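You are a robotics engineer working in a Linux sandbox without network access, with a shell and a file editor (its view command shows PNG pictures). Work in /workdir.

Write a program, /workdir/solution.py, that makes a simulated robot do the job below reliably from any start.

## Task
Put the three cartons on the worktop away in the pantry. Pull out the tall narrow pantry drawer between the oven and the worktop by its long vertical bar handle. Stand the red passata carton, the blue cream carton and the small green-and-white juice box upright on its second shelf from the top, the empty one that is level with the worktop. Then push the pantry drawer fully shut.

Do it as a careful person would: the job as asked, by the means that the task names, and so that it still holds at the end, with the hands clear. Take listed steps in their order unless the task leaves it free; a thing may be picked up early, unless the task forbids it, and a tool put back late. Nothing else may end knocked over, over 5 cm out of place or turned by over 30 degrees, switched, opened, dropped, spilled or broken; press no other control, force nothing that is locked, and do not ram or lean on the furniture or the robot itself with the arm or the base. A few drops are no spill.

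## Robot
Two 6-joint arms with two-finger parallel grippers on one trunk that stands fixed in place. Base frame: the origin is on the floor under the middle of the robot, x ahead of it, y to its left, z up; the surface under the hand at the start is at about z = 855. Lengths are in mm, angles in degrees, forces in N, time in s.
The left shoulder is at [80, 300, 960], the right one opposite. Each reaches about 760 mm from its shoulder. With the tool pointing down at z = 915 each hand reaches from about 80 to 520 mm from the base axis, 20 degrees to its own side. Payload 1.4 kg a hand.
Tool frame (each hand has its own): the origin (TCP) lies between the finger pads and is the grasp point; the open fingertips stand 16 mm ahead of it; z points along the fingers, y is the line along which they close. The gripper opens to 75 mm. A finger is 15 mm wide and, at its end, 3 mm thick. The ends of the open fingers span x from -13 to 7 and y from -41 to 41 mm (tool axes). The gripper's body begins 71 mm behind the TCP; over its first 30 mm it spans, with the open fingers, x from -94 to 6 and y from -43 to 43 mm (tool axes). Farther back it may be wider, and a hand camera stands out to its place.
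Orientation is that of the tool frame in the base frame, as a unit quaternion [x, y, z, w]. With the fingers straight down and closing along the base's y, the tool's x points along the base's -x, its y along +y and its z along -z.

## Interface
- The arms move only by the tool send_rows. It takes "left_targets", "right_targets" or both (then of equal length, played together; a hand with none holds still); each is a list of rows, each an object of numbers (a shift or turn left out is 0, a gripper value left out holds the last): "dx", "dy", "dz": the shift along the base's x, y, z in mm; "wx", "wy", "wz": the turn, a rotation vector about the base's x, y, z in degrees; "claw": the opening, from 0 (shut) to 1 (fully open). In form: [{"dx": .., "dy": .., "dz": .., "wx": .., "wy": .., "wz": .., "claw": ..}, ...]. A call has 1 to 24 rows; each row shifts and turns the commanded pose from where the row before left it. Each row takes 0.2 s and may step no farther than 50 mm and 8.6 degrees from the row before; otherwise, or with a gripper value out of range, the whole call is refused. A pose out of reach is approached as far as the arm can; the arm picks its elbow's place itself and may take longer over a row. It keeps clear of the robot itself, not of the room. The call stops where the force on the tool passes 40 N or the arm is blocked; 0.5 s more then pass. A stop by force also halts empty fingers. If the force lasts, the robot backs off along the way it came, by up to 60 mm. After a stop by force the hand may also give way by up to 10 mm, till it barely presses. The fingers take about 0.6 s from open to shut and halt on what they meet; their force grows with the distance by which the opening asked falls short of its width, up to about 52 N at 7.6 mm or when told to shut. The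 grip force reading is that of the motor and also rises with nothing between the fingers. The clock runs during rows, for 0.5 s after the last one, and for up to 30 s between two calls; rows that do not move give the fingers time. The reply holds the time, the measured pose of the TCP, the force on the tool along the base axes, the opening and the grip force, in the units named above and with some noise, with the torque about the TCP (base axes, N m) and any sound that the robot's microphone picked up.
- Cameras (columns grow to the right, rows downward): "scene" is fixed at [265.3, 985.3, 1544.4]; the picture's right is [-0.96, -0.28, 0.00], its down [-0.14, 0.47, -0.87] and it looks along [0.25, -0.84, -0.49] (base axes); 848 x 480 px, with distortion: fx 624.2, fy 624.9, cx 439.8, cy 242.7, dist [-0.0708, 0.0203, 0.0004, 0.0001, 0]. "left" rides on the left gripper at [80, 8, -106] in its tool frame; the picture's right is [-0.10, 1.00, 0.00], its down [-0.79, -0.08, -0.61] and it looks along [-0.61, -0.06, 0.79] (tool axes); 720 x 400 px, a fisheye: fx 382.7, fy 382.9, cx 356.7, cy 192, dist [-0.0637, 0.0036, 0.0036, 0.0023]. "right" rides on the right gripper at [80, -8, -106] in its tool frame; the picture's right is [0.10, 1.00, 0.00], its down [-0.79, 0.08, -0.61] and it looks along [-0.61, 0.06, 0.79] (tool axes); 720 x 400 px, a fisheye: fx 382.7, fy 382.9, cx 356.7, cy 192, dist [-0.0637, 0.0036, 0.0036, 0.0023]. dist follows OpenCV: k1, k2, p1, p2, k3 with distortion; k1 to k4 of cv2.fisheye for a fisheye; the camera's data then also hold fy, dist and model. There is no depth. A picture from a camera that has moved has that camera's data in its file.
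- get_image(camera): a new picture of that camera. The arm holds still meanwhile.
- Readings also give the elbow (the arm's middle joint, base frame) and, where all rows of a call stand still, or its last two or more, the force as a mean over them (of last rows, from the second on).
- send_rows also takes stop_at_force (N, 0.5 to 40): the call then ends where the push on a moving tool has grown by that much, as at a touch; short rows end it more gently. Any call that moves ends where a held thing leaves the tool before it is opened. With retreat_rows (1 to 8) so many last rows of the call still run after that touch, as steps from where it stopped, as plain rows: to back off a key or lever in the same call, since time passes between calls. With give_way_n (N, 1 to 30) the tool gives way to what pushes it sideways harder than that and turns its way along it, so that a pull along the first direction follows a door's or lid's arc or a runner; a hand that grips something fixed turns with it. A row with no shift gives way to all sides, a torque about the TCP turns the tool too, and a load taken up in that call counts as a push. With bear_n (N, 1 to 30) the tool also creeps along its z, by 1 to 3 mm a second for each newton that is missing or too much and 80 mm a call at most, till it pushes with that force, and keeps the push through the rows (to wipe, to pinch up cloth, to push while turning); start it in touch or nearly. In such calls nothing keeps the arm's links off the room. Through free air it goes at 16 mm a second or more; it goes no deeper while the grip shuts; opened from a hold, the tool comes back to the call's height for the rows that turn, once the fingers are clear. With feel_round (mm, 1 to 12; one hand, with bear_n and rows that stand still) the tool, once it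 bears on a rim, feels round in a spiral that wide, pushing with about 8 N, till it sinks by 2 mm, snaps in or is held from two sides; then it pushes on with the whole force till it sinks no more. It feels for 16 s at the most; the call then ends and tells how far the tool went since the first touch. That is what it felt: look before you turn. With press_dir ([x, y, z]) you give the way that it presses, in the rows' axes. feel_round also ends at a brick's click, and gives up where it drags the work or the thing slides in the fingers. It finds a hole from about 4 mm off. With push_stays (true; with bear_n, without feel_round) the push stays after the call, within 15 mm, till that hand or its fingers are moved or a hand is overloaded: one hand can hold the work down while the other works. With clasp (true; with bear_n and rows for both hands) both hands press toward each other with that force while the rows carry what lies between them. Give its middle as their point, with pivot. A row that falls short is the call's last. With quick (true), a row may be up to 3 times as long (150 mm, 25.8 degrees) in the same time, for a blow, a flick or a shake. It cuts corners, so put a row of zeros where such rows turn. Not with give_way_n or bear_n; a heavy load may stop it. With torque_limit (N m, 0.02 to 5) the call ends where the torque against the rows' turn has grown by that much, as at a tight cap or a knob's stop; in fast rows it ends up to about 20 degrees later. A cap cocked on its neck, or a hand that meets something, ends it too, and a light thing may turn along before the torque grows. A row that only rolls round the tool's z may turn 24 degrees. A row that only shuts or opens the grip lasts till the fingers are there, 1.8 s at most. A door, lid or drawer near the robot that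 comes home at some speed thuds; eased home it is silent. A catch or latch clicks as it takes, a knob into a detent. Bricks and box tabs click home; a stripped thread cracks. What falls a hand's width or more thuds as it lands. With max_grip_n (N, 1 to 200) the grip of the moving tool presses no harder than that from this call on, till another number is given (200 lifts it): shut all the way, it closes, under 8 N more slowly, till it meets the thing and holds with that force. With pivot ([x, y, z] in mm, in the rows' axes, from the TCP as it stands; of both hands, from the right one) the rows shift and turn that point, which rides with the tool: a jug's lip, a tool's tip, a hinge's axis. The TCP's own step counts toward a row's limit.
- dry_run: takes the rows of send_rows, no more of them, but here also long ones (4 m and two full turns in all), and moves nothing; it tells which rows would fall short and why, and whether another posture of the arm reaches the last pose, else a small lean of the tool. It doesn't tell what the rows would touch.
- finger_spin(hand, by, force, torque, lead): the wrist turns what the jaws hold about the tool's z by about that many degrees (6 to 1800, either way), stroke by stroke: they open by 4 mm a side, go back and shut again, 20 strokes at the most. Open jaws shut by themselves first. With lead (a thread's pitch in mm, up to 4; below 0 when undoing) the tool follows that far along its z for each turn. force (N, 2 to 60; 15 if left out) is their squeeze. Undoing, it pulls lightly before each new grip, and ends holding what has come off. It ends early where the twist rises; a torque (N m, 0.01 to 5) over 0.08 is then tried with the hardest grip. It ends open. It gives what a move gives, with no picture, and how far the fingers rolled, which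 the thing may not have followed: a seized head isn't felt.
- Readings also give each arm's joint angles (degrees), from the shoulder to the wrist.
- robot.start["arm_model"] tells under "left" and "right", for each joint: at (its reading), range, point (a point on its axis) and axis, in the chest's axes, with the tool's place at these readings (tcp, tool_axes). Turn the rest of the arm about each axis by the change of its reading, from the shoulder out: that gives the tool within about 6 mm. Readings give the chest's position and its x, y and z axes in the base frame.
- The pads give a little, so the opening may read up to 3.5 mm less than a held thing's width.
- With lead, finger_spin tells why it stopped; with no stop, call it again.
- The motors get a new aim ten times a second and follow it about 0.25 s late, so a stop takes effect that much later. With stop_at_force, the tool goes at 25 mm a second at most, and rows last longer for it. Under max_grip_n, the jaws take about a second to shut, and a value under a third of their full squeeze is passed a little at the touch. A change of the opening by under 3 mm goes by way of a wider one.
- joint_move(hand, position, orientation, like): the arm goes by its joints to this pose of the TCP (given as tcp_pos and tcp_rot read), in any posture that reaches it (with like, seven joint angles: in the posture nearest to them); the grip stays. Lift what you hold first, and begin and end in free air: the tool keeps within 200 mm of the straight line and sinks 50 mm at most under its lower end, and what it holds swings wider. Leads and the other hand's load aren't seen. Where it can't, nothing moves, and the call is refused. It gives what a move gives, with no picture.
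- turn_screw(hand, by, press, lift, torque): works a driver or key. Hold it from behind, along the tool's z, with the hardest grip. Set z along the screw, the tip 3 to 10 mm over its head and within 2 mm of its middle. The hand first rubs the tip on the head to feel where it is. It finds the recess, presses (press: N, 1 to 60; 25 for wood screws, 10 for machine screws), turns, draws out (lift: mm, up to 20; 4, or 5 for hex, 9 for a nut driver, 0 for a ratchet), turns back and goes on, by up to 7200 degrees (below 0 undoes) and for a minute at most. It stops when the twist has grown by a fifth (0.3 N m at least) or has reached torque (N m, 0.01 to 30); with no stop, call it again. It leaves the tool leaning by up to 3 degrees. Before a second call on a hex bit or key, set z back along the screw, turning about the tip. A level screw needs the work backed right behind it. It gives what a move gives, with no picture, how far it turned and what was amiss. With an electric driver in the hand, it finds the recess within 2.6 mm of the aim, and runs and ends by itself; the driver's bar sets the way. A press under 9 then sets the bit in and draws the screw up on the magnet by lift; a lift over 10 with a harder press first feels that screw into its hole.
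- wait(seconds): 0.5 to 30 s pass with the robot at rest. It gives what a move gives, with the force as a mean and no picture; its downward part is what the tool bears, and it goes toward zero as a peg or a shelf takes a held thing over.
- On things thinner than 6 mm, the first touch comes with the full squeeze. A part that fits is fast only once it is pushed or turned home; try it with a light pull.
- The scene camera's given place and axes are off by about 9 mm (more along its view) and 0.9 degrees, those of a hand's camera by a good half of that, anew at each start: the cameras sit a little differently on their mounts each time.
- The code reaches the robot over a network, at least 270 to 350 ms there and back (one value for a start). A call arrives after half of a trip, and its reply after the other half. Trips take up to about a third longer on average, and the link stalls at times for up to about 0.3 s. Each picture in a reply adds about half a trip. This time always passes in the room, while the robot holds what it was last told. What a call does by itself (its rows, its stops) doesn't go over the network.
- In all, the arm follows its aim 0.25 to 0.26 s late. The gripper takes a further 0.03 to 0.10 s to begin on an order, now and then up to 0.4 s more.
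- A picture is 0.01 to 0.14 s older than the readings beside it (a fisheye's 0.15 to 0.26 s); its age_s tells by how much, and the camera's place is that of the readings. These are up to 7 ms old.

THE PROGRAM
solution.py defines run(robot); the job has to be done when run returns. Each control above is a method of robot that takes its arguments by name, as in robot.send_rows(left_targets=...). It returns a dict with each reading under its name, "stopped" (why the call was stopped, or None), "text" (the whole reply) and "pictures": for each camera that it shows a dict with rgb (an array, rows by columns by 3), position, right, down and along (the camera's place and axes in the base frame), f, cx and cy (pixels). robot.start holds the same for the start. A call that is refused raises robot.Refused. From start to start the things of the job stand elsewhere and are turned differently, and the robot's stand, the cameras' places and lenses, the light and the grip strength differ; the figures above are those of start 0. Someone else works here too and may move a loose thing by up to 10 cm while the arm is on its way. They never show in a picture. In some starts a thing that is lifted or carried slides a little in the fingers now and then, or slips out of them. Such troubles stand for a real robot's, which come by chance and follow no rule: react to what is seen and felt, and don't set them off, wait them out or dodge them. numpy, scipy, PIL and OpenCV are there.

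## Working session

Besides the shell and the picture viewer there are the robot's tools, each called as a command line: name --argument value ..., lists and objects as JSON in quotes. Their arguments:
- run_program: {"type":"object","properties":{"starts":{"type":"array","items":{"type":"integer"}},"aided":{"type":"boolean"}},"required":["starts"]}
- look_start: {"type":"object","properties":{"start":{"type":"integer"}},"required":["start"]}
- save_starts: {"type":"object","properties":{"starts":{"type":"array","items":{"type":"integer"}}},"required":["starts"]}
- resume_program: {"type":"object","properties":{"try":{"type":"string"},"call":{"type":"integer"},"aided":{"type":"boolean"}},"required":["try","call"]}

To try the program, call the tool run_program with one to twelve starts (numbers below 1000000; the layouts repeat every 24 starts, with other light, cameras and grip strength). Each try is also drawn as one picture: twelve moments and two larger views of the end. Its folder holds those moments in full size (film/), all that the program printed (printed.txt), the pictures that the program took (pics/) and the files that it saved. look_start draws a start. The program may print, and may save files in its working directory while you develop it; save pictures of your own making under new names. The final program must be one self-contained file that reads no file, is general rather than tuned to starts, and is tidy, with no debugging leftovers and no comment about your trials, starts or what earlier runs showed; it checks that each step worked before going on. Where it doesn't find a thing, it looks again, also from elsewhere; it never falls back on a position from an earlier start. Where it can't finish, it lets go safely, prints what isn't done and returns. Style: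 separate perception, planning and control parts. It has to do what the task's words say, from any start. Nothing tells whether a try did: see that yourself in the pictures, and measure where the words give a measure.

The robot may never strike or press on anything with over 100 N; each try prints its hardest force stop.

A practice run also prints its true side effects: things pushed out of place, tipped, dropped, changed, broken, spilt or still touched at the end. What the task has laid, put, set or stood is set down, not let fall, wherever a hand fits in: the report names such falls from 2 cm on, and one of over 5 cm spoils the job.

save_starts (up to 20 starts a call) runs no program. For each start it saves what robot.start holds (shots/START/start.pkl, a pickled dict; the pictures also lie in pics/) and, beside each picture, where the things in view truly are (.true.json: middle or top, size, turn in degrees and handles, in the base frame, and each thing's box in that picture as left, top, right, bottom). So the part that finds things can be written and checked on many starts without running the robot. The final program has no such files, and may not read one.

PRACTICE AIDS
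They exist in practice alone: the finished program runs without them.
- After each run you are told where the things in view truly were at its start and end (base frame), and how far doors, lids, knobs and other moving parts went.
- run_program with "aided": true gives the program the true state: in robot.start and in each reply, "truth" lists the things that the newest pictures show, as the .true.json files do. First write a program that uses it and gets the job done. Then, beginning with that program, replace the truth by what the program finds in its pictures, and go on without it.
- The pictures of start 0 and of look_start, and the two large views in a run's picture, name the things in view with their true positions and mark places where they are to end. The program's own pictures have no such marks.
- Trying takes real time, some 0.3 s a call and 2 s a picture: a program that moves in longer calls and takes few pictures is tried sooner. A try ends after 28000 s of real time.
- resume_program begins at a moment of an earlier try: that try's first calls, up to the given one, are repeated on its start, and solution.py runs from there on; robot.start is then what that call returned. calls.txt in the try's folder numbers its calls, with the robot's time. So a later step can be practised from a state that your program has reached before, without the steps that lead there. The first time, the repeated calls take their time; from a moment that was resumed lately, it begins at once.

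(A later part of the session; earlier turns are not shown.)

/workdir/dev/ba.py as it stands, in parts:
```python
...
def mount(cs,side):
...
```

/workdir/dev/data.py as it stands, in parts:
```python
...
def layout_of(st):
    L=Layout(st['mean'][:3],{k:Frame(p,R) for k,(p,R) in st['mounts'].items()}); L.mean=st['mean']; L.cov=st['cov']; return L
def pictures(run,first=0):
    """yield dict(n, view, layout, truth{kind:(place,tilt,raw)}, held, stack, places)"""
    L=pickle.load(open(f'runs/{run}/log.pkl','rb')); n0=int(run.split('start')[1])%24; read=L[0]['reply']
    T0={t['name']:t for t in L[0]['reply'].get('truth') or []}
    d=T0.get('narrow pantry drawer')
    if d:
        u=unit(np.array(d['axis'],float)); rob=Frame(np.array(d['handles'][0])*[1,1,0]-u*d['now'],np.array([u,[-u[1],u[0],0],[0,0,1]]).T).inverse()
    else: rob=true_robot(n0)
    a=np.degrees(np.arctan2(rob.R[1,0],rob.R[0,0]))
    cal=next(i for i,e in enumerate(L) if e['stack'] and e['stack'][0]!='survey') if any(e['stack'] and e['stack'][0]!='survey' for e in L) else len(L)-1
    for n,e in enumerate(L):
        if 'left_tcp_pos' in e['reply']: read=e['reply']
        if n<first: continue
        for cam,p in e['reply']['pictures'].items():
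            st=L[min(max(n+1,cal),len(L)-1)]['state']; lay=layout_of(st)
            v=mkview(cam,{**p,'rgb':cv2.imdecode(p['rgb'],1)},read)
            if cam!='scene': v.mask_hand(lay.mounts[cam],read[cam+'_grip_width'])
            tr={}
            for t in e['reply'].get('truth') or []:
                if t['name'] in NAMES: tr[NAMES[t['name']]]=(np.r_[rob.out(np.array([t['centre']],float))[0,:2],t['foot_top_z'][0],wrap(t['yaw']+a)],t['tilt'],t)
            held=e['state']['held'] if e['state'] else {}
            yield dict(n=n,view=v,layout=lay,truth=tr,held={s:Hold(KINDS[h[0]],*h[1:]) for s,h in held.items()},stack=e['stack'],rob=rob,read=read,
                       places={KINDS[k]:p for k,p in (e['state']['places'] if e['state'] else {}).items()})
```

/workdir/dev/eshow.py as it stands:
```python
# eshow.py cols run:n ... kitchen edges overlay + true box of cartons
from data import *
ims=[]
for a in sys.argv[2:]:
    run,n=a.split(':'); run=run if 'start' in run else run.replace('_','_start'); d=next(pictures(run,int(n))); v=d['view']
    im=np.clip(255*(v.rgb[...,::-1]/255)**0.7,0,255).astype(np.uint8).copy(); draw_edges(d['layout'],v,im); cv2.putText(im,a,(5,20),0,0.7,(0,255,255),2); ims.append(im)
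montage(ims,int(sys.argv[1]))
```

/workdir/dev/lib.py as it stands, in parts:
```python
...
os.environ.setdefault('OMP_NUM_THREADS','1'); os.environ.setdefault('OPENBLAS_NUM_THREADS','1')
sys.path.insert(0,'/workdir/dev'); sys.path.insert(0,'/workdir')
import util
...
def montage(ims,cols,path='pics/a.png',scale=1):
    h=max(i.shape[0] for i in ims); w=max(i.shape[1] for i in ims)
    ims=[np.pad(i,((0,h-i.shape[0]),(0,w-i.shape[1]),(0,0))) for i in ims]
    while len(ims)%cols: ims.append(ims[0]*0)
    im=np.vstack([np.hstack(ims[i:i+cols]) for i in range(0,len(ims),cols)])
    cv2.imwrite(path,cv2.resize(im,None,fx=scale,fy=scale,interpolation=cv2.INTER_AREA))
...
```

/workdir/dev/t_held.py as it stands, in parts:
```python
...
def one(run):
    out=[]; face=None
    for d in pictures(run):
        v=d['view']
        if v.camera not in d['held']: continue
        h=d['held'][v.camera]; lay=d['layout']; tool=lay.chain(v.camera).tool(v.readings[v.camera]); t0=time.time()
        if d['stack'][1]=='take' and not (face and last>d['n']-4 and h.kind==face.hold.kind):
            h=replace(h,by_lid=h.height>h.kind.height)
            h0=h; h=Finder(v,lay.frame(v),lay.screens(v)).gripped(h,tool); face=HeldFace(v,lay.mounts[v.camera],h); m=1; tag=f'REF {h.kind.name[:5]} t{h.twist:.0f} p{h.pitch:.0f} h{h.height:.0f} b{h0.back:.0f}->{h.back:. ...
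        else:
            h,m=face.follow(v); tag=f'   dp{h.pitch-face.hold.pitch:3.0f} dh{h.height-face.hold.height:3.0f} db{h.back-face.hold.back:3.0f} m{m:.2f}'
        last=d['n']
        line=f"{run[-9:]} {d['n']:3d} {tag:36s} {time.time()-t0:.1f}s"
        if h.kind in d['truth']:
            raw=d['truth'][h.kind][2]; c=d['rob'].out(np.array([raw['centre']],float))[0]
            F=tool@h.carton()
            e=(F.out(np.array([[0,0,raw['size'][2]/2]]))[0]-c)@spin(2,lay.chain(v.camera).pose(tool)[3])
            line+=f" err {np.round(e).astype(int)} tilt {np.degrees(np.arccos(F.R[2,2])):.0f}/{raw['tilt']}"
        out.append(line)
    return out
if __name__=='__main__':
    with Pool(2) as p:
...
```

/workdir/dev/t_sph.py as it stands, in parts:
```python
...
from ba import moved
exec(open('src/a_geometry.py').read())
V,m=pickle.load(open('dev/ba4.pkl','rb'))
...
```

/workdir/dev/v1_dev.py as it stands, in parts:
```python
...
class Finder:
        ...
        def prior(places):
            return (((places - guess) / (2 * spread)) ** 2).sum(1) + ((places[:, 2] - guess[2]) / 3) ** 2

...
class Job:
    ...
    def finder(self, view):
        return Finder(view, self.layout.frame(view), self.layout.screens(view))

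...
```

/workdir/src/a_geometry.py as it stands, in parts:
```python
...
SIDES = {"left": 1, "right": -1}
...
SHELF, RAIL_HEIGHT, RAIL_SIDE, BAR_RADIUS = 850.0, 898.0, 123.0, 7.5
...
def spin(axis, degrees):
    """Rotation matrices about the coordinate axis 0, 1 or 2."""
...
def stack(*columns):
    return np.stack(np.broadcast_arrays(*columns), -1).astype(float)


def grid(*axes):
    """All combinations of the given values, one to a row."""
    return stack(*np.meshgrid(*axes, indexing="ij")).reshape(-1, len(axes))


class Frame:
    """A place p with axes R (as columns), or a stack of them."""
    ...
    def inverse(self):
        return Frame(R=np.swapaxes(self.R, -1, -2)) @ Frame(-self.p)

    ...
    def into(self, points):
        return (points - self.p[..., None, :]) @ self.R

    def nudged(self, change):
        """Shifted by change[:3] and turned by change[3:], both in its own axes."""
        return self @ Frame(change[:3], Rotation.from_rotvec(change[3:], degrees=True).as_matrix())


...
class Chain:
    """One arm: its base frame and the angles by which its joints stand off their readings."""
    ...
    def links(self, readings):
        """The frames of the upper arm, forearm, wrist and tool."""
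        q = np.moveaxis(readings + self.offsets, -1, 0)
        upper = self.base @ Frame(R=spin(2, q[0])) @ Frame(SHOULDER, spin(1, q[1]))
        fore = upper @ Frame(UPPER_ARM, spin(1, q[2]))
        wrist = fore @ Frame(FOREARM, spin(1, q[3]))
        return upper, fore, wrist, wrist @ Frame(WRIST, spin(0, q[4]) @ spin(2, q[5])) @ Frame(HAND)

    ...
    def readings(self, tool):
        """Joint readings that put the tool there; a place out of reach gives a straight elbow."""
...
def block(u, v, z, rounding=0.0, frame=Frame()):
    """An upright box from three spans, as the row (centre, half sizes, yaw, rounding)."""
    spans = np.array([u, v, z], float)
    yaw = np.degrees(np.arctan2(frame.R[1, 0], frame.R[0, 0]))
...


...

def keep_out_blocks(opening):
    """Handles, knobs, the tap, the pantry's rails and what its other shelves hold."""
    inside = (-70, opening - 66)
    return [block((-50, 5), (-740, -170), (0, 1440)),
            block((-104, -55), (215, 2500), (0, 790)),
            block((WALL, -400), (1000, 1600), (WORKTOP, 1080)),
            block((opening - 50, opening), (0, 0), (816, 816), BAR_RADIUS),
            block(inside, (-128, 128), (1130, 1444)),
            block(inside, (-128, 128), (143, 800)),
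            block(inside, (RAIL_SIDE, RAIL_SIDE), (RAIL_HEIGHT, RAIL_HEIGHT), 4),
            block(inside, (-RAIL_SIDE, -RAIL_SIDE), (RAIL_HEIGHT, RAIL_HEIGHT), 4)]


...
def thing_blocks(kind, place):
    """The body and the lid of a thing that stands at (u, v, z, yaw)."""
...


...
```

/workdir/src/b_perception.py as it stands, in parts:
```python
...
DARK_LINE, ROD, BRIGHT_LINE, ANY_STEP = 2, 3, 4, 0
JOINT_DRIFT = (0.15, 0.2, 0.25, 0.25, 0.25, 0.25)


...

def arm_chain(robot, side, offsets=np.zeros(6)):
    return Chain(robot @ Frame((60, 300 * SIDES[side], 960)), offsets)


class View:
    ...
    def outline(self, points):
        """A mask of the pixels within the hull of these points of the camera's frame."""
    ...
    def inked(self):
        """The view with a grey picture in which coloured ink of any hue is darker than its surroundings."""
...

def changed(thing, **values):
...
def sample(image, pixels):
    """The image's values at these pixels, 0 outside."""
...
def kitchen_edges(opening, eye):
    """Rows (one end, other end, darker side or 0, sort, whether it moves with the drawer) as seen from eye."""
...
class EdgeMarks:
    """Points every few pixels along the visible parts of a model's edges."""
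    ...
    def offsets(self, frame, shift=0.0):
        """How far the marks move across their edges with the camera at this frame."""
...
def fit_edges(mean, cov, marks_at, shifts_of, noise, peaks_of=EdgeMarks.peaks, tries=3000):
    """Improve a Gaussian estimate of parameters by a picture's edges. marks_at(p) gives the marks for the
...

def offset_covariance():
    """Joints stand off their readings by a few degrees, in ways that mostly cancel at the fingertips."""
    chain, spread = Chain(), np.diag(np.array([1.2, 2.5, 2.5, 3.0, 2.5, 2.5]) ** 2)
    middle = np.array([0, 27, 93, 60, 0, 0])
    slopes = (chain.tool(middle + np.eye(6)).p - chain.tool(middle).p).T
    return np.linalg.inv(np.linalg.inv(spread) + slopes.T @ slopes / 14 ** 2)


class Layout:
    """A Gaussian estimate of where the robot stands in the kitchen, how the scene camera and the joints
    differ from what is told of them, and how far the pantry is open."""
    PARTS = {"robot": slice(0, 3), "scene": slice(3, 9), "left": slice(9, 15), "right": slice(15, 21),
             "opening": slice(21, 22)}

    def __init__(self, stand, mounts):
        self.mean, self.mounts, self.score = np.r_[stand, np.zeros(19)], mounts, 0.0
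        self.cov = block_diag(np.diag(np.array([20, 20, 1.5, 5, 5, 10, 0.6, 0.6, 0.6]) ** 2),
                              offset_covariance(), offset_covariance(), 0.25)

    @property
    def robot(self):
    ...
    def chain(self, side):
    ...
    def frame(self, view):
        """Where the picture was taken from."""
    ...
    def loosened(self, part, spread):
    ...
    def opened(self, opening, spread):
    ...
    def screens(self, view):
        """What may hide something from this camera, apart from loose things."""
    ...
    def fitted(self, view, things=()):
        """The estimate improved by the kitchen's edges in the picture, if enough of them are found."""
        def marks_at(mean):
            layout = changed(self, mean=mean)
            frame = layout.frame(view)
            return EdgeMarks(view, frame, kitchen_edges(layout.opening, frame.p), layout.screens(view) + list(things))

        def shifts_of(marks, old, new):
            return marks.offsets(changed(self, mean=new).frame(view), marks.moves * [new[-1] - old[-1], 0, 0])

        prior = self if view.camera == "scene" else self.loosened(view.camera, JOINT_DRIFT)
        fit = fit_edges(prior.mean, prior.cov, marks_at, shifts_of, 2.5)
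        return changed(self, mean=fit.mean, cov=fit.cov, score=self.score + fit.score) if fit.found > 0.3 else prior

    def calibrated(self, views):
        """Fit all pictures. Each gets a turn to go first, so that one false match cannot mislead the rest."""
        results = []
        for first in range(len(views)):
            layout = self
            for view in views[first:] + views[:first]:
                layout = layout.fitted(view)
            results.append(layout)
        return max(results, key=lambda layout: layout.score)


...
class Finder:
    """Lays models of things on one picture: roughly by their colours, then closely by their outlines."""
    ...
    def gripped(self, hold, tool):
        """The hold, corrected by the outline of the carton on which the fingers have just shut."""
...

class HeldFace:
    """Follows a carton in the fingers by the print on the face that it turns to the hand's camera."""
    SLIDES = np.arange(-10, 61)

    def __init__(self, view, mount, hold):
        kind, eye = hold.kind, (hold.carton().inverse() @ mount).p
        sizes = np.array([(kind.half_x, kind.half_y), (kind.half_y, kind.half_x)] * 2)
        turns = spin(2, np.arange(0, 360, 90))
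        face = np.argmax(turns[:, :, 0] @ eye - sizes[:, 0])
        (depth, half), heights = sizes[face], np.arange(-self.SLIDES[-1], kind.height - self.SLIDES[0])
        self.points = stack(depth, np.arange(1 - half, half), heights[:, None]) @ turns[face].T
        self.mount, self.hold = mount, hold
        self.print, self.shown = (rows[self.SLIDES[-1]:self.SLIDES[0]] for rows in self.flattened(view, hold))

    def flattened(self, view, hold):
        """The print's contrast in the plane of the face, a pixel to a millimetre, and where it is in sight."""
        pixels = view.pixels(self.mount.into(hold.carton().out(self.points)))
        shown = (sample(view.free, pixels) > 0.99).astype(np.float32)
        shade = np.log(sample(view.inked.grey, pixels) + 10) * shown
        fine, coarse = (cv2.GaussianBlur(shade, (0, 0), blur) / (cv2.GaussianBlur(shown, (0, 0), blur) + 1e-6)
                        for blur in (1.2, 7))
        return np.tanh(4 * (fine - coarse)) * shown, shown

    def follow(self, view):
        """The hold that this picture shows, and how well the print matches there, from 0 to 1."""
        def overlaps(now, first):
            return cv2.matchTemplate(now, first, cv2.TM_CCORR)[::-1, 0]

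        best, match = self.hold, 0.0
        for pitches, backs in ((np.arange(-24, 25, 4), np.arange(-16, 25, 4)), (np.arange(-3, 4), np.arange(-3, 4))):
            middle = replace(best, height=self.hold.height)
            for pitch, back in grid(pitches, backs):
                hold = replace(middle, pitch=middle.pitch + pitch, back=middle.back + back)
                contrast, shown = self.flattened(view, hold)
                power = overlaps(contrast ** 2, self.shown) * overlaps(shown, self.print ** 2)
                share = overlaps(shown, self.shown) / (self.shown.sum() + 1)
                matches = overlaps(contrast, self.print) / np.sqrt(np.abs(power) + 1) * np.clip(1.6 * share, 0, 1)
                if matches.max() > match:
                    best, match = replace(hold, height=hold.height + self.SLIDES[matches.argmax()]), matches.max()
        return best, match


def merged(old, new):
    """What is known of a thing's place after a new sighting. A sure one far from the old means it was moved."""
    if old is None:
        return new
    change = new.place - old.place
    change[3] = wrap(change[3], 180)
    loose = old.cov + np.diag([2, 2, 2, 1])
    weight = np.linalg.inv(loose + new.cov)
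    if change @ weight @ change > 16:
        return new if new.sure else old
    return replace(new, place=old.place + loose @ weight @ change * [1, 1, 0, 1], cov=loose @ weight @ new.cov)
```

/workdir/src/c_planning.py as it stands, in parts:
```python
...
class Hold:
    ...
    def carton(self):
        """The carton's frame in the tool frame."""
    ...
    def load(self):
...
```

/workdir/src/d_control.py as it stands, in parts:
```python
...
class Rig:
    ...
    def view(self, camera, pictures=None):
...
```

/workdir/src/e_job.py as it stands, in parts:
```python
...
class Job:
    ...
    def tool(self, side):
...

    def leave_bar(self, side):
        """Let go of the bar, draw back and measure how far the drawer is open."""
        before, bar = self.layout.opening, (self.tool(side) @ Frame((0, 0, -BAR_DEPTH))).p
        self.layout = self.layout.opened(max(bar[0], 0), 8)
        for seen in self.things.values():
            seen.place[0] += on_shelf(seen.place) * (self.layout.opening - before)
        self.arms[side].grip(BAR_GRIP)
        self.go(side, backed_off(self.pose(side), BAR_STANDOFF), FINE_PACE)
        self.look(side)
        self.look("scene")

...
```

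```bash
cd /workdir && cat > dev/camfit.py <<'EOF'
# per-picture free camera fits -> dev/cam_RUN.pkl
from data import *
from multiprocessing import Pool
def one(run):
    out=[]; op=0
    for d in pictures(run):
        v=d['view']; side=v.camera
        if side=='scene': continue
        L=d['layout']; 
        if side in d['held']: v=changed(v,free=v.free*~v.outline(L.mounts[side].into(d['held'][side].load()[:,:3])))
        blocks=[r for k,p in d['places'].items() for r in thing_blocks(k,p)]
        Lg=pickle.load(open(f'runs/{run}/log.pkl','rb')) if not out and 0 else None
        f0=L.frame(v); op=max(L.opening,0)
        def marks_at(x):
            f=f0.nudged(x); return EdgeMarks(v,f,kitchen_edges(op,f.p),L.screens(v)+blocks)
        P=np.diag(np.array([6,6,6,1,1,1.])**2)
        fit=fit_edges(np.zeros(6),P,marks_at,lambda m,o,n:m.offsets(f0.nudged(n)),2.5,tries=8000)
        if fit.found>0.65:
            f=f0.nudged(fit.mean); info=np.linalg.inv(fit.cov)-np.linalg.inv(P)
            out.append(dict(n=d['n'],side=side,q=v.readings[side],p=f.p,R=f.R,info=info,found=fit.found,w=d['held'][side].kind.weight if side in d['held'] else 0,rob=(d['rob'].p,d['rob'].R),mount=(L.mounts[side].p,L.mounts[side].R)))
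    pickle.dump(out,open(f'dev/cam_{run}.pkl','wb')); return len(out)
if __name__=='__main__':
    with Pool(2) as p: print(p.map(one,sys.argv[1:]))
EOF
time python3 dev/camfit.py 008_start{0,1,4,10,12,23} 007_start{3,8}
cat > dev/camreg.py <<'EOF'
from lib import *
from scipy.optimize import least_squares
np.set_printoptions(precision=2)
def grav(q,w):
    ch=Chain()
    u,f,wr,t=ch.links(q+np.eye(7,6)*0.1)
    h=9.81*(1.0*u.out(np.array([[0,0,130.]]))+1.0*f.out(np.array([[-50,0,100.]]))+0.6*wr.out(np.array([[0,0,50.]]))+0.8*t.out(np.array([[-40,0,-110.]])))[:,0,2]
    l=w*t.p[:,2]
    return (h[:6]-h[6])/np.radians(0.1)*1e-3,(l[:6]-l[6])/np.radians(0.1)*1e-3
MODELS={'const':[], 'tilt':['tilt'],'elastic':['el'],'scale':['sc'],'sin':['sin'],'backl':['bl'],'tilt+el':['tilt','el'],'tilt+el+bl':['tilt','el','bl'],'sin+el':['sin','el']}
SIG={'tilt':[.6,.6],'el':[.1,.1,.1,.6,.6,.6],'sc':[.5]*6,'sin':[.5]*12,'bl':[.3]*6}
tot={m:0 for m in MODELS}
for fn in sorted(glob.glob('dev/cam_*.pkl')):
    A=pickle.load(open(fn,'rb'))
    for side in SIDES:
        D=[d for d in A if d['side']==side]
        if len(D)<14: continue
        for d in D:
            d['g'],d['l']=grav(d['q'],d['w']); w,V=np.linalg.eigh(d['info']); w=np.maximum(w,1e-6)
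            C=V@np.diag(1/w)@V.T+np.diag([1,1,1,.1,.1,.1])**2; d['W']=np.linalg.cholesky(np.linalg.inv(C)).T
        Q=np.array([d['q'] for d in D]); G=np.array([d['g']+d['l'] for d in D]); W=np.array([d['W'] for d in D]); Fi=Frame(np.array([d['p'] for d in D]),np.array([d['R'] for d in D])).inverse()
        line=f'{fn[8:-4]:12s} {side:5s} n{len(D)}'; keep={}
        for name,parts in MODELS.items():
            sig=np.r_[[3]*6,[2,2,3,.3,.3,.3],[2,2,1e-3,1e-3,1e-3,.2],*[SIG[p] for p in parts]]
            def res(x):
                x=x*sig; off=x[:6]+0*Q; base=(Frame(*D[0]['rob'])@Frame((60,300*SIDES[side],960))).nudged(x[12:18]); i=18
                for p in parts:
                    y=x[i:i+len(SIG[p])]; i+=len(y)
                    if p=='tilt': base=base.nudged([0,0,0,*y,0])
                    if p=='el': off=off-y*(G-G.mean(0))
                    if p=='sc': off=off+y*(Q-Q.mean(0))/57
                    if p=='sin': off=off+y[:6]*np.sin(np.radians(Q))+y[6:]*np.cos(np.radians(Q))
                    if p=='bl': off=off-y*np.tanh(G/0.05)
                E=Fi@Chain(base).tool(Q+off)@Frame(*D[0]['mount']).nudged(x[6:12])
                e=np.c_[E.p,Rotation.from_matrix(E.R).as_rotvec(degrees=True)]
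                return np.r_[(W@e[...,None]).ravel(),x/sig]
            r=least_squares(res,np.zeros(len(sig)),loss='soft_l1',f_scale=2); line+=f' {name} {2*r.cost:4.0f}'; tot[name]+=2*r.cost; keep[name]=(r.x*sig)[18:]
        print(line); print('      tilt',keep['tilt+el'][:2],'el',keep['tilt+el'][2:])
print(tot)
EOF
python3 dev/camreg.py
```

```text
[34, 40, 46, 32, 35, 40, 58, 38]
007_start3   right n49 const  496 tilt  248 elastic  410 scale  399 sin  376 backl  489 tilt+el  191 tilt+el+bl  184 sin+el  370
      tilt [-0.14 -1.1 ] el [-0.    0.04 -0.06  0.23  1.   -0.05]
007_start8   right n29 const  221 tilt  166 elastic  178 scale  181 sin  160 backl  206 tilt+el  137 tilt+el+bl  133 sin+el  154
      tilt [ 0.17 -0.42] el [-0.    0.03 -0.04  0.25  0.99 -0.02]
008_start0   left  n19 const  303 tilt  172 elastic  261 scale  278 sin  254 backl  291 tilt+el  148 tilt+el+bl  148 sin+el  235
      tilt [ 0.25 -0.85] el [ 0.    0.03 -0.01  0.39  0.76 -0.  ]
008_start0   right n15 const   80 tilt   74 elastic   67 scale   64 sin   62 backl   78 tilt+el   54 tilt+el+bl   50 sin+el   58
      tilt [ 0.09 -0.49] el [-0.    0.05 -0.03  0.19  0.75  0.01]
008_start1   right n35 const  841 tilt  267 elastic  808 scale  760 sin  655 backl  803 tilt+el  246 tilt+el+bl  239 sin+el  633
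      tilt [ 0.31 -1.02] el [-0.    0.05 -0.09  0.33  0.44 -0.05]
008_start10  right n23 const  422 tilt  203 elastic  398 scale  379 sin  355 backl  411 tilt+el  181 tilt+el+bl  169 sin+el  345
      tilt [ 0.02 -1.14] el [0.   0.02 0.07 0.05 0.61 0.1 ]
008_start12  right n26 const  154 tilt  101 elastic  147 scale  132 sin  110 backl  146 tilt+el   89 tilt+el+bl   84 sin+el  108
      tilt [ 0.14 -0.49] el [0.   0.02 0.03 0.11 0.32 0.04]
008_start23  right n32 const  301 tilt  193 elastic  271 scale  275 sin  243 backl  286 tilt+el  169 tilt+el+bl  159 sin+el  216
      tilt [-0.16 -0.69] el [-0.    0.03 -0.02  0.19  0.64  0.01]
008_start4   left  n27 const  423 tilt  195 elastic  342 scale  330 sin  298 backl  411 tilt+el  142 tilt+el+bl  135 sin+el  273
      tilt [ 0.08 -1.08] el [-0.    0.06 -0.08  0.32  0.67 -0.08]
008_start4   right n19 const   61 tilt   55 elastic   42 scale   39 sin   38 backl   60 tilt+el   31 tilt+el+bl   30 sin+el   36
      tilt [ 0.07 -0.45] el [ 0.    0.06 -0.04  0.09  0.24 -0.01]
{'const': np.float64(3302.4488075084687), 'tilt': np.float64(1673.8667899489092), 'elastic': np.float64(2924.2461978921147), 'scale': np.float64(2837.4511195099694), 'sin': np.float64(2551.9973811696455), 'backl': np.float64(3179.8206061277515), 'tilt+el': np.float64(1387.7229409630368), 'tilt+el+bl': np.float64(1332.3846670007213), 'sin+el': np.float64(2430.6378377080755)}
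real	0m28.402s
user	0m53.518s
sys	0m1.258s
```

```bash
cd /workdir && cat > dev/camreg2.py <<'EOF'
src=open('dev/camreg.py').read()
src=src.replace("MODELS={'const':[], 'tilt':['tilt'],'elastic':['el'],'scale':['sc'],'sin':['sin'],'backl':['bl'],'tilt+el':['tilt','el'],'tilt+el+bl':['tilt','el','bl'],'sin+el':['sin','el']}","MODELS={'tilt':['tilt'],'tilt+el':['tilt','el'],'t+el+sh':['tilt','el','sh'],'t+el+sh+sin':['tilt','el','sh','sin']}")
src=src.replace("SIG={'tilt':[.6,.6]","SIG={'sh':[15,15,15],'tilt':[1.5,1.5]").replace("                    if p=='el'","                    if p=='sh': base=base.nudged([*y,0,0,0])\n                    if p=='el'")
src=src.replace("print('      tilt',keep['tilt+el'][:2],'el',keep['tilt+el'][2:])","print('      tilt',keep['t+el+sh'][:2],'shift',keep['t+el+sh'][8:])")
exec(src)
EOF
python3 dev/camreg2.py; python3 - <<'EOF'
import pickle
L=pickle.load(open('/workdir/runs/008_start1/log.pkl','rb'))
for i in (0,10,50,101,150): print({k:v for k,v in L[i]['reply'].items() if 'chest' in k})
EOF
```

```text
007_start3   right n49 tilt  246 tilt+el  188 t+el+sh  182 t+el+sh+sin  160
      tilt [-0.13 -1.11] shift [ 2.81 -4.79 -1.66]
007_start8   right n29 tilt  166 tilt+el  137 t+el+sh  127 t+el+sh+sin  110
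      tilt [ 0.17 -0.42] shift [7.02 2.5  0.45]
008_start0   left  n19 tilt  170 tilt+el  146 t+el+sh  129 t+el+sh+sin  119
      tilt [ 0.24 -0.87] shift [-12.24   1.04  -1.36]
008_start0   right n15 tilt   73 tilt+el   53 t+el+sh   32 t+el+sh+sin   27
      tilt [ 0.09 -0.48] shift [-13.72   5.05   2.42]
008_start1   right n35 tilt  265 tilt+el  244 t+el+sh  226 t+el+sh+sin  214
      tilt [ 0.31 -1.02] shift [-10.65   2.61   3.4 ]
008_start10  right n23 tilt  201 tilt+el  179 t+el+sh  165 t+el+sh+sin  146
      tilt [ 0.02 -1.15] shift [10.12 -1.28 -1.03]
008_start12  right n26 tilt  100 tilt+el   88 t+el+sh   79 t+el+sh+sin   51
      tilt [ 0.15 -0.49] shift [ 7.72 -0.85  0.5 ]
008_start23  right n32 tilt  192 tilt+el  168 t+el+sh  162 t+el+sh+sin  141
      tilt [-0.16 -0.7 ] shift [ 4.85 -1.87  1.64]
008_start4   left  n27 tilt  192 tilt+el  140 t+el+sh  124 t+el+sh+sin  107
      tilt [ 0.08 -1.09] shift [11.46  0.13  0.72]
008_start4   right n19 tilt   55 tilt+el   31 t+el+sh   23 t+el+sh+sin   16
      tilt [ 0.06 -0.46] shift [ 7.35 -0.25 -1.2 ]
{'tilt': np.float64(1659.9844434175393), 'tilt+el': np.float64(1373.3862666957577), 't+el+sh': np.float64(1248.694216283874), 't+el+sh+sin': np.float64(1092.611715325691)}
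{'chest position': [-0.1, 0.1, 960.0], 'chest axes': [[1.0, 0.0, 0.0], [0.0, 1.0, 0.0], [0.0, 0.0, 1.0]]}
{}
{'chest position': [-0.1, 0.1, 960.0], 'chest axes': [[1.0, 0.0, 0.0], [0.0, 1.0, 0.0], [0.0, 0.0, 1.0]]}
{}
{'chest position': [-0.1, 0.1, 960.0], 'chest axes': [[1.0, 0.0, 0.0], [0.0, 1.0, 0.0], [0.0, 0.0, 1.0]]}
```

```bash
cd /workdir && python3 - <<'EOF'
p='src/b_perception.py'; s=open(p).read()
s=s.replace('''JOINT_DRIFT = (0.15, 0.2, 0.25, 0.25, 0.25, 0.25)
''','''ARM_DRIFT = np.array([0.15, 0.15, 0.2, 0.25, 0.25, 0.25, 0.01, 0.01])  # degrees from one picture to the next
''')
s=s.replace('''def arm_chain(robot, side, offsets=np.zeros(6)):
    return Chain(robot @ Frame((60, 300 * SIDES[side], 960)), offsets)
''','''def arm_chain(robot, side, errors=np.zeros(8)):
    """An arm whose joints stand off their readings by errors[:6] and whose base leans by errors[6:]."""
    return Chain(robot @ Frame((60, 300 * SIDES[side], 960), spin(0, errors[6]) @ spin(1, errors[7])), errors[:6])
''')
s=s.replace('''def offset_covariance():
    """Joints stand off their readings by a few degrees, in ways that mostly cancel at the fingertips."""''','''def arm_covariance():
    """An arm's base leans a little. Its joints are off by a few degrees, which mostly cancel at the fingertips."""''')
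s=s.replace('''    return np.linalg.inv(np.linalg.inv(spread) + slopes.T @ slopes / 14 ** 2)''','''    return block_diag(np.linalg.inv(np.linalg.inv(spread) + slopes.T @ slopes / 14 ** 2), 0.25 ** 2, 0.8 ** 2)''')
s=s.replace('''how the scene camera and the joints
''','''how the scene camera and the arms
''')
s=s.replace('''"left": slice(9, 15), "right": slice(15, 21),
             "opening": slice(21, 22)}''','''"left": slice(9, 17), "right": slice(17, 25),
             "opening": slice(25, 26)}''')
s=s.replace("np.zeros(19)","np.zeros(23)").replace("offset_covariance(), offset_covariance(), 0.25","arm_covariance(), arm_covariance(), 0.25")
s=s.replace('''        prior = self if view.camera == "scene" else self.loosened(view.camera, JOINT_DRIFT)
        fit = fit_edges(prior.mean, prior.cov, marks_at, shifts_of, 2.5)
''','''        prior = self if view.camera == "scene" else self.loosened(view.camera, ARM_DRIFT)
        fit = fit_edges(prior.mean, prior.cov, marks_at, shifts_of, 2.5)
        if view.camera != "scene" and fit.found < 0.8:
            wider = fit_edges(prior.mean, self.loosened(view.camera, 4 * ARM_DRIFT).cov, marks_at, shifts_of, 2.5)
            fit = wider if wider.score > fit.score + 15 else fit
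''')
open(p,'w').write(s)
p='dev/data.py'; s=open(p).read()
s=s.replace("L.mean=st['mean']; L.cov=st['cov']; return L","""m,c=st['mean'],st['cov']
    if len(m)==22:
        i=np.r_[0:15,17:23,25]; L.mean[i]=m; L.cov[np.ix_(i,i)]=c
    else: L.mean,L.cov=m,c
    return L""").replace("in st['mounts'].items()}); m,c","in st['mounts'].items()}); m,c")
open(p,'w').write(s)
EOF
cat > dev/replay.py <<'EOF'
# replay.py RUN.. : run the layout filter again; errors of the held carton before/after each picture
from data import *
from multiprocessing import Pool
def one(run):
    Lg=pickle.load(open(f'runs/{run}/log.pkl','rb')); D=list(pictures(run)); lay=layout_of(Lg[1]['state']); lay.mounts=D[-1]['layout'].mounts
    for side in SIDES:
        lay=lay.calibrated([d['view'] for d in D if d['view'].camera==side and 'calibrate' in d['stack']]+[d['view'] for d in D if d['n']==0 and d['view'].camera==side])
    out=[f'{run} cal tilt {lay.mean[[15,16,23,24]]}']; E=[]; face=None; last=-9; lastbar=None
    for d in D:
        v=d['view']; side=v.camera
        if d['n']==0 or 'calibrate' in d['stack']: continue
        if 'leave_bar' in d['stack'] and side!='scene': lay=lay.opened(Lg[d['n']]['state']['mean'][-1],8)
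        b=v if side not in d['held'] else changed(v,free=v.free*~v.outline(lay.mounts[side].into(d['held'][side].load()[:,:3])))
        old=lay; lay=lay.fitted(b,[r for k,p in d['places'].items() for r in thing_blocks(k,p)])
        if side in d['held']:
            h=d['held'][side]
            if d['stack'][1]=='take' and not (face and last>d['n']-4 and h.kind==face.hold.kind):
                h=replace(h,by_lid=h.height>h.kind.height); h=Finder(v,lay.frame(v),lay.screens(v)).gripped(h,lay.chain(side).tool(v.readings[side])); face=HeldFace(v,lay.mounts[side],h)
            else: h,m=face.follow(v)
            last=d['n']
            if h.kind in d['truth']:
                raw=d['truth'][h.kind][2]; c=d['rob'].out(np.array([raw['centre']],float))[0]
                es=[(l.chain(side).tool(v.readings[side])@h.carton()).out(np.array([[0,0,raw['size'][2]/2]]))[0]-c for l in (old,lay,d['layout'])]
                if np.abs(es[1]).max()<16: E.append(es)
                if max(np.abs(es[0]).max(),np.abs(es[1]).max())>6.5: out.append(f"   {d['n']} {d['stack'][1]} pre {es[0]} post {es[1]} online {es[2]}")
    E=np.array(E); out.append(f'   rms pre {np.sqrt((E[:,0]**2).mean(0))} post {np.sqrt((E[:,1]**2).mean(0))} online {np.sqrt((E[:,2]**2).mean(0))} tilt {lay.mean[[15,16,23,24]]}')
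    return out
if __name__=='__main__':
    with Pool(2) as p:
        for o in p.map(one,sys.argv[1:]): print('\n'.join(o))
EOF
time python3 dev/replay.py 008_start{0,1,4,10,12,23} 007_start{3,8} | sed 's/  */ /g; s/\[ /[/g'
```

```text
008_start0 cal tilt [0.3 -0.5 -0.1 -0.3]
 124 take pre [0.8 -4. 6.8] post [1.2 -2.7 4.5] online [1.5 -1.9 0.8]
 131 deliver pre [5.3 7.7 -0.2] post [5.4 6.5 1.2] online [4.9 5.5 -4.9]
 rms pre [2.2 3.5 3. ] post [2.6 2.7 2.7] online [2.9 2.3 2.7] tilt [0.3 -0.8 -0.1 -0.2]
008_start1 cal tilt [0.3 -0.8 0.2 -1. ]
 rms pre [1.8 1.6 3. ] post [2.2 1.5 2.1] online [2.6 3. 7. ] tilt [0.3 -0.8 0.3 -1.1]
008_start4 cal tilt [0.2 -0.7 -0.1 0.3]
 46 take pre [0.3 0.4 17.8] post [0.7 0.3 17. ] online [0.2 0.6 17.1]
 51 deliver pre [17.5 -11.5 67. ] post [17.4 -11.3 67.2] online [17.2 -11. 67.1]
 rms pre [1.4 2.2 2.9] post [1. 1.8 1.6] online [1.7 1.8 1.8] tilt [0. -1. -0.1 0.1]
008_start10 cal tilt [0.2 -0.2 0.2 -1.1]
 105 deliver pre [1.8 6.5 -2.4] post [1.7 7. -2.5] online [1.3 7.1 -1.3]
 rms pre [2. 3.4 1.8] post [2. 3.3 1.1] online [1.9 3.3 1.7] tilt [0.1 -0. 0.1 -1.1]
008_start12 cal tilt [0. -0.4 0.4 -0.5]
 rms pre [2.7 2.1 2.5] post [2.9 2.1 2. ] online [2.8 2. 2. ] tilt [-0.2 -0.3 0.3 -0.6]
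008_start23 cal tilt [0.1 -0.5 -0.1 0.3]
 rms pre [3. 1. 1.9] post [2.7 1.2 2. ] online [3.2 1.2 1.6] tilt [0.1 -0.6 -0. -0.6]
007_start3 cal tilt [0.1 -0.3 0. -0.7]
 138 deliver pre [-2.6 2.9 6.2] post [0. 3. 7.2] online [1.5 2.2 7.4]
 190 deliver pre [4.3 2.1 2.1] post [8.3 5.5 2.6] online [6.5 2.6 -2. ]
 rms pre [2.8 1.5 2.8] post [2.9 1.8 2.7] online [3. 1.5 3. ] tilt [-0.1 -0.4 -0.1 -1. ]
007_start8 cal tilt [0.1 -0.6 0.3 -0. ]
 104 deliver pre [-0. -7.7 3.6] post [2.5 -6.2 3.8] online [2.2 -6.1 5.2]
 135 deliver pre [6. 26.6 -9.4] post [4. 26. -7.7] online [3.8 26.2 -7.7]
 rms pre [2.6 4. 2.9] post [2.2 3.8 2.6] online [2.1 4.1 2.9] tilt [0.3 -0.8 0.2 -0.3]
real	2m13.834s
user	4m12.453s
sys	0m2.991s
```

```bash
cd /workdir && python3 - <<'EOF'
p='src/b_perception.py'; s=open(p).read()
old=s[s.index('class HeldFace:'):s.index('def merged(old, new):')]
new='''class HeldFace:
    """Follows a carton in the fingers by the print on the face that it turns to the hand's camera."""
    SLIDES = np.arange(-10, 61)

    def __init__(self, finder, mount, hold):
        kind, eye = hold.kind, (hold.carton().inverse() @ mount).p
        sizes = np.array([(kind.half_x, kind.half_y), (kind.half_y, kind.half_x)] * 2)
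        turns = spin(2, np.arange(0, 360, 90))
        face = np.argmax(turns[:, :, 0] @ eye - sizes[:, 0])
        (depth, half), heights = sizes[face], np.arange(-self.SLIDES[-1], kind.height - self.SLIDES[0])
        self.points = stack(depth, np.arange(1 - half, half), heights[:, None]) @ turns[face].T
        self.mount, self.first = mount, hold
        self.print, self.shown = (rows[self.SLIDES[-1]:self.SLIDES[0]] for rows in self.flattened(finder, hold))

    def flattened(self, finder, hold):
        """The print's contrast in the plane of the face, a pixel to a millimetre, and where it is in sight."""
        points = self.mount.into(hold.carton().out(self.points))
        pixels = finder.view.pixels(points)
        shown = (sample(finder.depth, pixels) > np.linalg.norm(points, axis=-1) - 10).astype(np.float32)
        shade = np.log(sample(finder.view.inked.grey, pixels) + 10) * shown
        fine, coarse = (cv2.GaussianBlur(shade, (0, 0), blur) / (cv2.GaussianBlur(shown, (0, 0), blur) + 1e-6)
                        for blur in (1.2, 7))
        return np.tanh(4 * (fine - coarse)) * shown, shown

    def follow(self, finder, last):
        """The hold that the picture shows, with a leaning to the last, and how well it matches, from 0 to 1."""
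        def overlaps(now, first):
            return cv2.matchTemplate(now, first, cv2.TM_CCORR)[::-1, 0]

        best, match, heights = last, 0.0, self.first.height + self.SLIDES
        for pitches, backs in ((np.arange(-24, 25, 4), np.arange(-16, 25, 4)), (np.arange(-3, 4), np.arange(-3, 4))):
            for pitch, back in grid(best.pitch + pitches, best.back + backs):
                contrast, shown = self.flattened(finder, replace(self.first, pitch=pitch, back=back))
                power = overlaps(contrast ** 2, self.shown) * overlaps(shown, self.print ** 2)
                share = overlaps(shown, self.shown) / (self.shown.sum() + 1)
                matches = overlaps(contrast, self.print) / np.sqrt(np.abs(power) + 1) * np.clip(2 * share, 0, 1)
                matches -= (abs(pitch - last.pitch) + abs(back - last.back) + np.abs(heights - last.height) / 3) / 300
                if matches.max() > match:
                    best, match = replace(last, pitch=pitch, back=back, height=heights[matches.argmax()]), matches.max()
        return best, match


'''
s=s.replace(old,new); open(p,'w').write(s)
p='src/a_geometry.py'; s=open(p).read()
s=s.replace('''def keep_out_blocks(opening):
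    """Handles, knobs, the tap, the pantry's rails and what its other shelves hold."""''','''def rail_blocks(opening, radius=4):
    return [block((-70, opening - 66), (v, v), (RAIL_HEIGHT, RAIL_HEIGHT), radius) for v in (RAIL_SIDE, -RAIL_SIDE)]


def keep_out_blocks(opening):
    """Handles, knobs, the tap, the pantry's rails and what its other shelves hold."""''')
s=s.replace('''            block(inside, (-128, 128), (143, 800)),
            block(inside, (RAIL_SIDE, RAIL_SIDE), (RAIL_HEIGHT, RAIL_HEIGHT), 4),
            block(inside, (-RAIL_SIDE, -RAIL_SIDE), (RAIL_HEIGHT, RAIL_HEIGHT), 4)]''','''            block(inside, (-128, 128), (143, 800)), *rail_blocks(opening)]''')
open(p,'w').write(s)
p='dev/t_held.py'; s=open(p).read()
s=s.replace("t0=time.time()\n","t0=time.time(); fi=Finder(v,lay.frame(v),lay.screens(v)+rail_blocks(lay.opening,10))\n").replace("HeldFace(v,","HeldFace(fi,").replace("face.follow(v)","face.follow(fi,hl)").replace("face.hold","face.first").replace("        last=d['n']","        last=d['n']; hl=h")
open(p,'w').write(s)
p='dev/replay.py'; s=open(p).read()
s=s.replace("h=d['held'][side]\n","h=d['held'][side]; fi=Finder(v,lay.frame(v),lay.screens(v)+rail_blocks(lay.opening,10))\n").replace("HeldFace(v,","HeldFace(fi,").replace("face.follow(v)","face.follow(fi,hl)").replace("face.hold","face.first").replace("            last=d['n']","            last=d['n']; hl=h")
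open(p,'w').write(s)
EOF
python3 dev/t_held.py 008_start{0,1,4,10,12,23} 007_start{3,8} 2>&1 | sed 's/  */ /g; s/\[ /[/g; s/.*start//' | grep -v "REF\|dp *-\?[01] dh *-\?[01] db *-\?[01] m0.[7-9]"
```

```text
4 51 dp 4 dh 35 db -6 m0.35 1.6s err [-14 11 20] tilt 2/12
4 107 dp -1 dh 7 db -1 m0.78 2.2s err [1 0 0] tilt 1/1
4 132 dp -1 dh 6 db 0 m0.85 2.1s err [-1 3 0] tilt 11/12
4 137 dp 0 dh 11 db 0 m0.90 2.2s err [1 2 2] tilt 1/2
4 186 dp 0 dh 6 db -1 m0.89 2.4s err [0 1 -4] tilt 11/12
4 188 dp 0 dh 6 db -1 m0.90 1.9s err [-1 -1 1] tilt 10/11
4 193 dp 0 dh 6 db -1 m0.89 1.8s err [-1 1 0] tilt 3/2
12 53 dp -1 dh 2 db 0 m0.93 2.0s err [-1 1 2] tilt 2/2
23 55 dp 0 dh 3 db 0 m0.90 1.6s err [2 3 -1] tilt 3/3
23 77 dp -3 dh 1 db 0 m0.92 1.5s err [1 3 -2] tilt 17/18
23 84 dp -3 dh 1 db 0 m0.97 1.8s err [-2 2 -1] tilt 7/6
3 159 dp 0 dh 0 db 0 m0.64 1.8s err [0 -1 2] tilt 1/1
8 57 dp 4 dh 5 db -2 m0.70 1.9s err [4 1 1] tilt 15/13
8 62 dp 4 dh 5 db -2 m0.77 1.7s err [5 2 1] tilt 4/2
8 99 dp 1 dh 0 db 4 m0.76 2.1s err [4 3 3] tilt 13/12
8 104 dp 1 dh 0 db 4 m0.81 1.8s err [2 2 2] tilt 1/1
8 128 dp 13 dh 20 db 0 m0.71 1.8s err [-4 3 9] tilt 13/2
8 135 dp 13 dh 20 db 0 m0.72 1.9s err [-3 4 12] tilt 14/2
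```

```bash
cd /workdir && cat > /tmp/dbg.py <<'EOF'
import sys; sys.path.insert(0,'/workdir/dev')
from data import *
def fi(d): v=d['view']; lay=d['layout']; return Finder(v,lay.frame(v),lay.screens(v)+rail_blocks(lay.opening,10))
d0=next(pictures('007_start8',120)); d1=next(pictures('007_start8',128)); s=d0['view'].camera; h=replace(d0['held'][s],back=16)
face=HeldFace(fi(d0),d0['layout'].mounts[s],h); f1=fi(d1)
def ov(a,b): return cv2.matchTemplate(a,b,cv2.TM_CCORR)[::-1,0]
for dp in range(-6,18,3):
    row=''
    for db in range(-4,20,2):
        c,sh=face.flattened(f1,replace(h,pitch=h.pitch+dp,back=h.back+db)); m=ov(c,face.print)/np.sqrt(np.abs(ov(c**2,face.shown)*ov(sh,face.print**2))+1)
        row+=' %2d@%2d'%(100*m.max(),face.SLIDES[m.argmax()])
    print('%3d'%dp,row)
ims=[face.print]+[face.flattened(f1,replace(h,pitch=h.pitch+dp,back=h.back+db,height=h.height+dh))[0][60:-10] for dp,dh,db in ((13,20,0),(0,27,12),(3,25,8))]
strip=cv2.resize(np.hstack([np.pad(i[::-1],((0,0),(0,4)),constant_values=1) for i in ims])*127+128,None,fx=400/120,fy=400/120).astype(np.uint8)
montage([d0['view'].rgb[...,::-1].astype(np.uint8),d1['view'].rgb[...,::-1].astype(np.uint8),cv2.cvtColor(strip,cv2.COLOR_GRAY2BGR)],2)
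EOF
python3 /tmp/dbg.py
```

```text
 -6  70@27 70@26 70@26 70@25 69@24 69@24 69@23 69@22 70@21 71@21 72@20 72@19
 -3  70@26 70@25 70@25 69@24 69@24 70@23 70@22 71@22 73@21 73@21 74@20 73@19
  0  70@25 69@24 69@24 69@23 70@23 71@22 73@22 74@22 75@21 74@21 73@20 72@19
  3  68@24 68@23 69@23 70@23 71@22 74@22 75@22 76@21 74@21 73@20 73@20 71@19
  6  68@23 69@22 70@22 73@22 74@22 76@21 76@21 75@21 74@21 73@20 71@20 71@19
  9  69@22 70@21 72@21 75@21 76@21 75@21 74@21 73@21 73@20 72@20 71@20 70@19
 12  71@21 73@20 75@20 76@20 75@20 74@20 74@20 73@20 72@20 72@20 71@20 70@20
 15  73@19 75@20 76@19 75@20 74@19 73@19 72@19 72@19 71@19 70@20 69@20 67@20
```

View /workdir/pics/a.png

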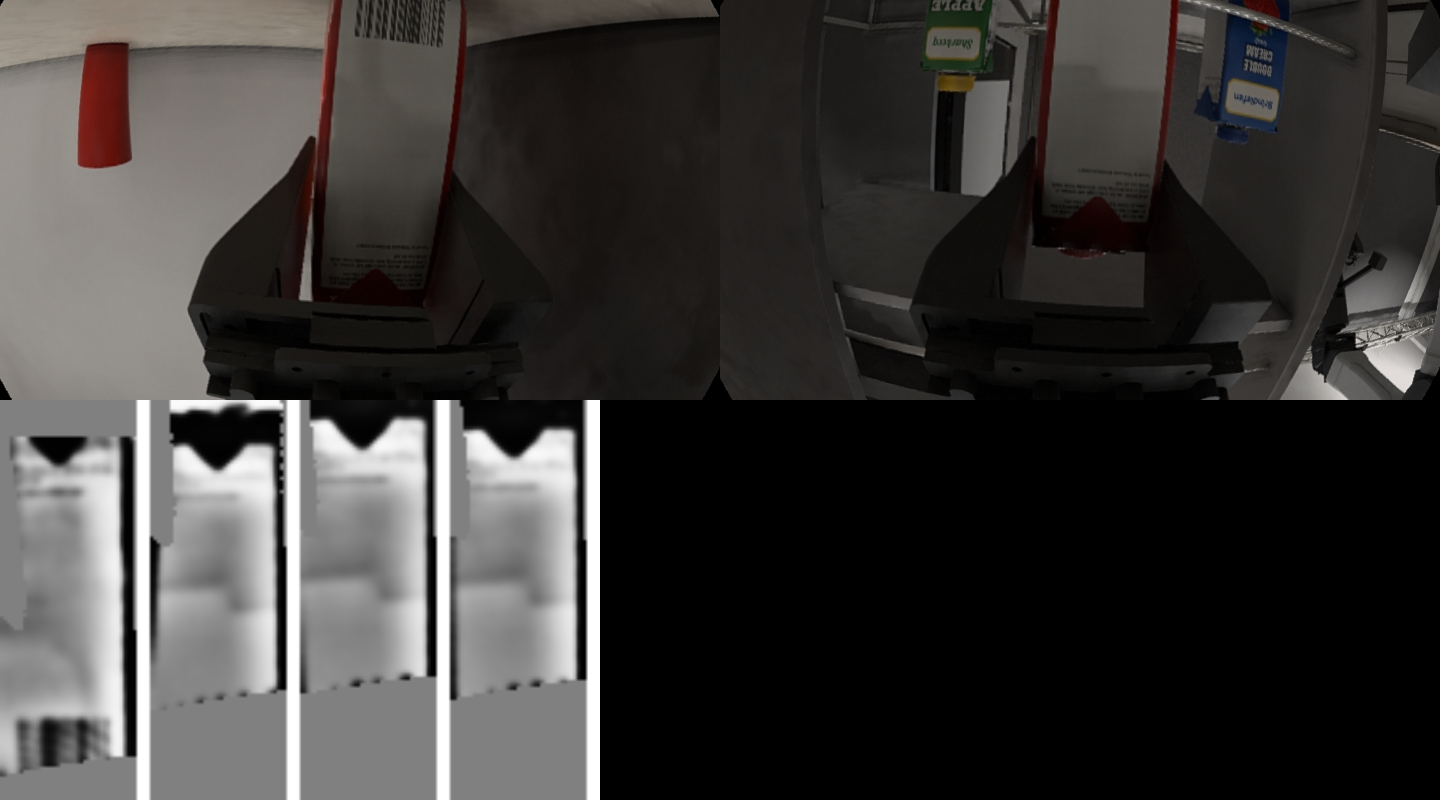

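```bash
cd /workdir && python3 - <<'EOF'
p='src/b_perception.py'; s=open(p).read()
s=s.replace("np.arange(1 - half, half), heights","np.arange(-half - 1, half + 2), heights")
s=s.replace("matches -= (abs(pitch - last.pitch) + abs(back - last.back) + np.abs(heights - last.height) / 3) / 300","matches -= np.hypot(pitch - last.pitch, (back - last.back) / 2) / 200")
open(p,'w').write(s)
EOF
python3 dev/t_held.py 008_start{0,1,4,10,12,23} 007_start{3,8} 2>&1 | sed 's/  */ /g; s/\[ /[/g; s/.*start//' | grep -v "REF\|dp *-\?[01] dh *-\?[01] db *-\?[01] m0.[7-9]"
```

```text
1 106 dp 0 dh 1 db -2 m0.95 2.1s err [-6 -3 -12] tilt 1/2
4 51 dp 0 dh 37 db -3 m0.36 1.9s err [-14 11 18] tilt 2/12
4 107 dp -1 dh 7 db -1 m0.81 2.4s err [1 0 0] tilt 1/1
4 132 dp -2 dh 7 db -1 m0.87 2.1s err [-2 3 -1] tilt 10/12
4 137 dp -2 dh 13 db -1 m0.90 2.5s err [-1 2 0] tilt 2/2
4 186 dp 1 dh 5 db -1 m0.84 2.0s err [0 1 -3] tilt 12/12
4 188 dp 1 dh 5 db -2 m0.88 2.0s err [-2 -1 2] tilt 11/11
4 193 dp 1 dh 5 db -2 m0.85 2.1s err [-2 1 1] tilt 2/2
12 53 dp -1 dh 2 db 0 m0.93 2.0s err [-1 1 2] tilt 2/2
23 55 dp 0 dh 3 db 0 m0.90 2.0s err [2 3 -1] tilt 3/3
3 159 dp 0 dh 0 db 0 m0.64 2.5s err [0 -1 2] tilt 1/1
8 57 dp 4 dh 5 db -2 m0.70 1.9s err [4 1 1] tilt 15/13
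8 62 dp 4 dh 5 db -2 m0.77 1.9s err [5 2 1] tilt 4/2
8 99 dp 1 dh 0 db 4 m0.78 2.1s err [4 3 3] tilt 13/12
8 104 dp 1 dh 0 db 4 m0.82 2.2s err [2 2 2] tilt 1/1
8 128 dp 3 dh 21 db 8 m0.68 2.0s err [0 3 5] tilt 3/2
8 135 dp 2 dh 23 db 1 m0.67 2.0s err [-6 4 5] tilt 3/2
```

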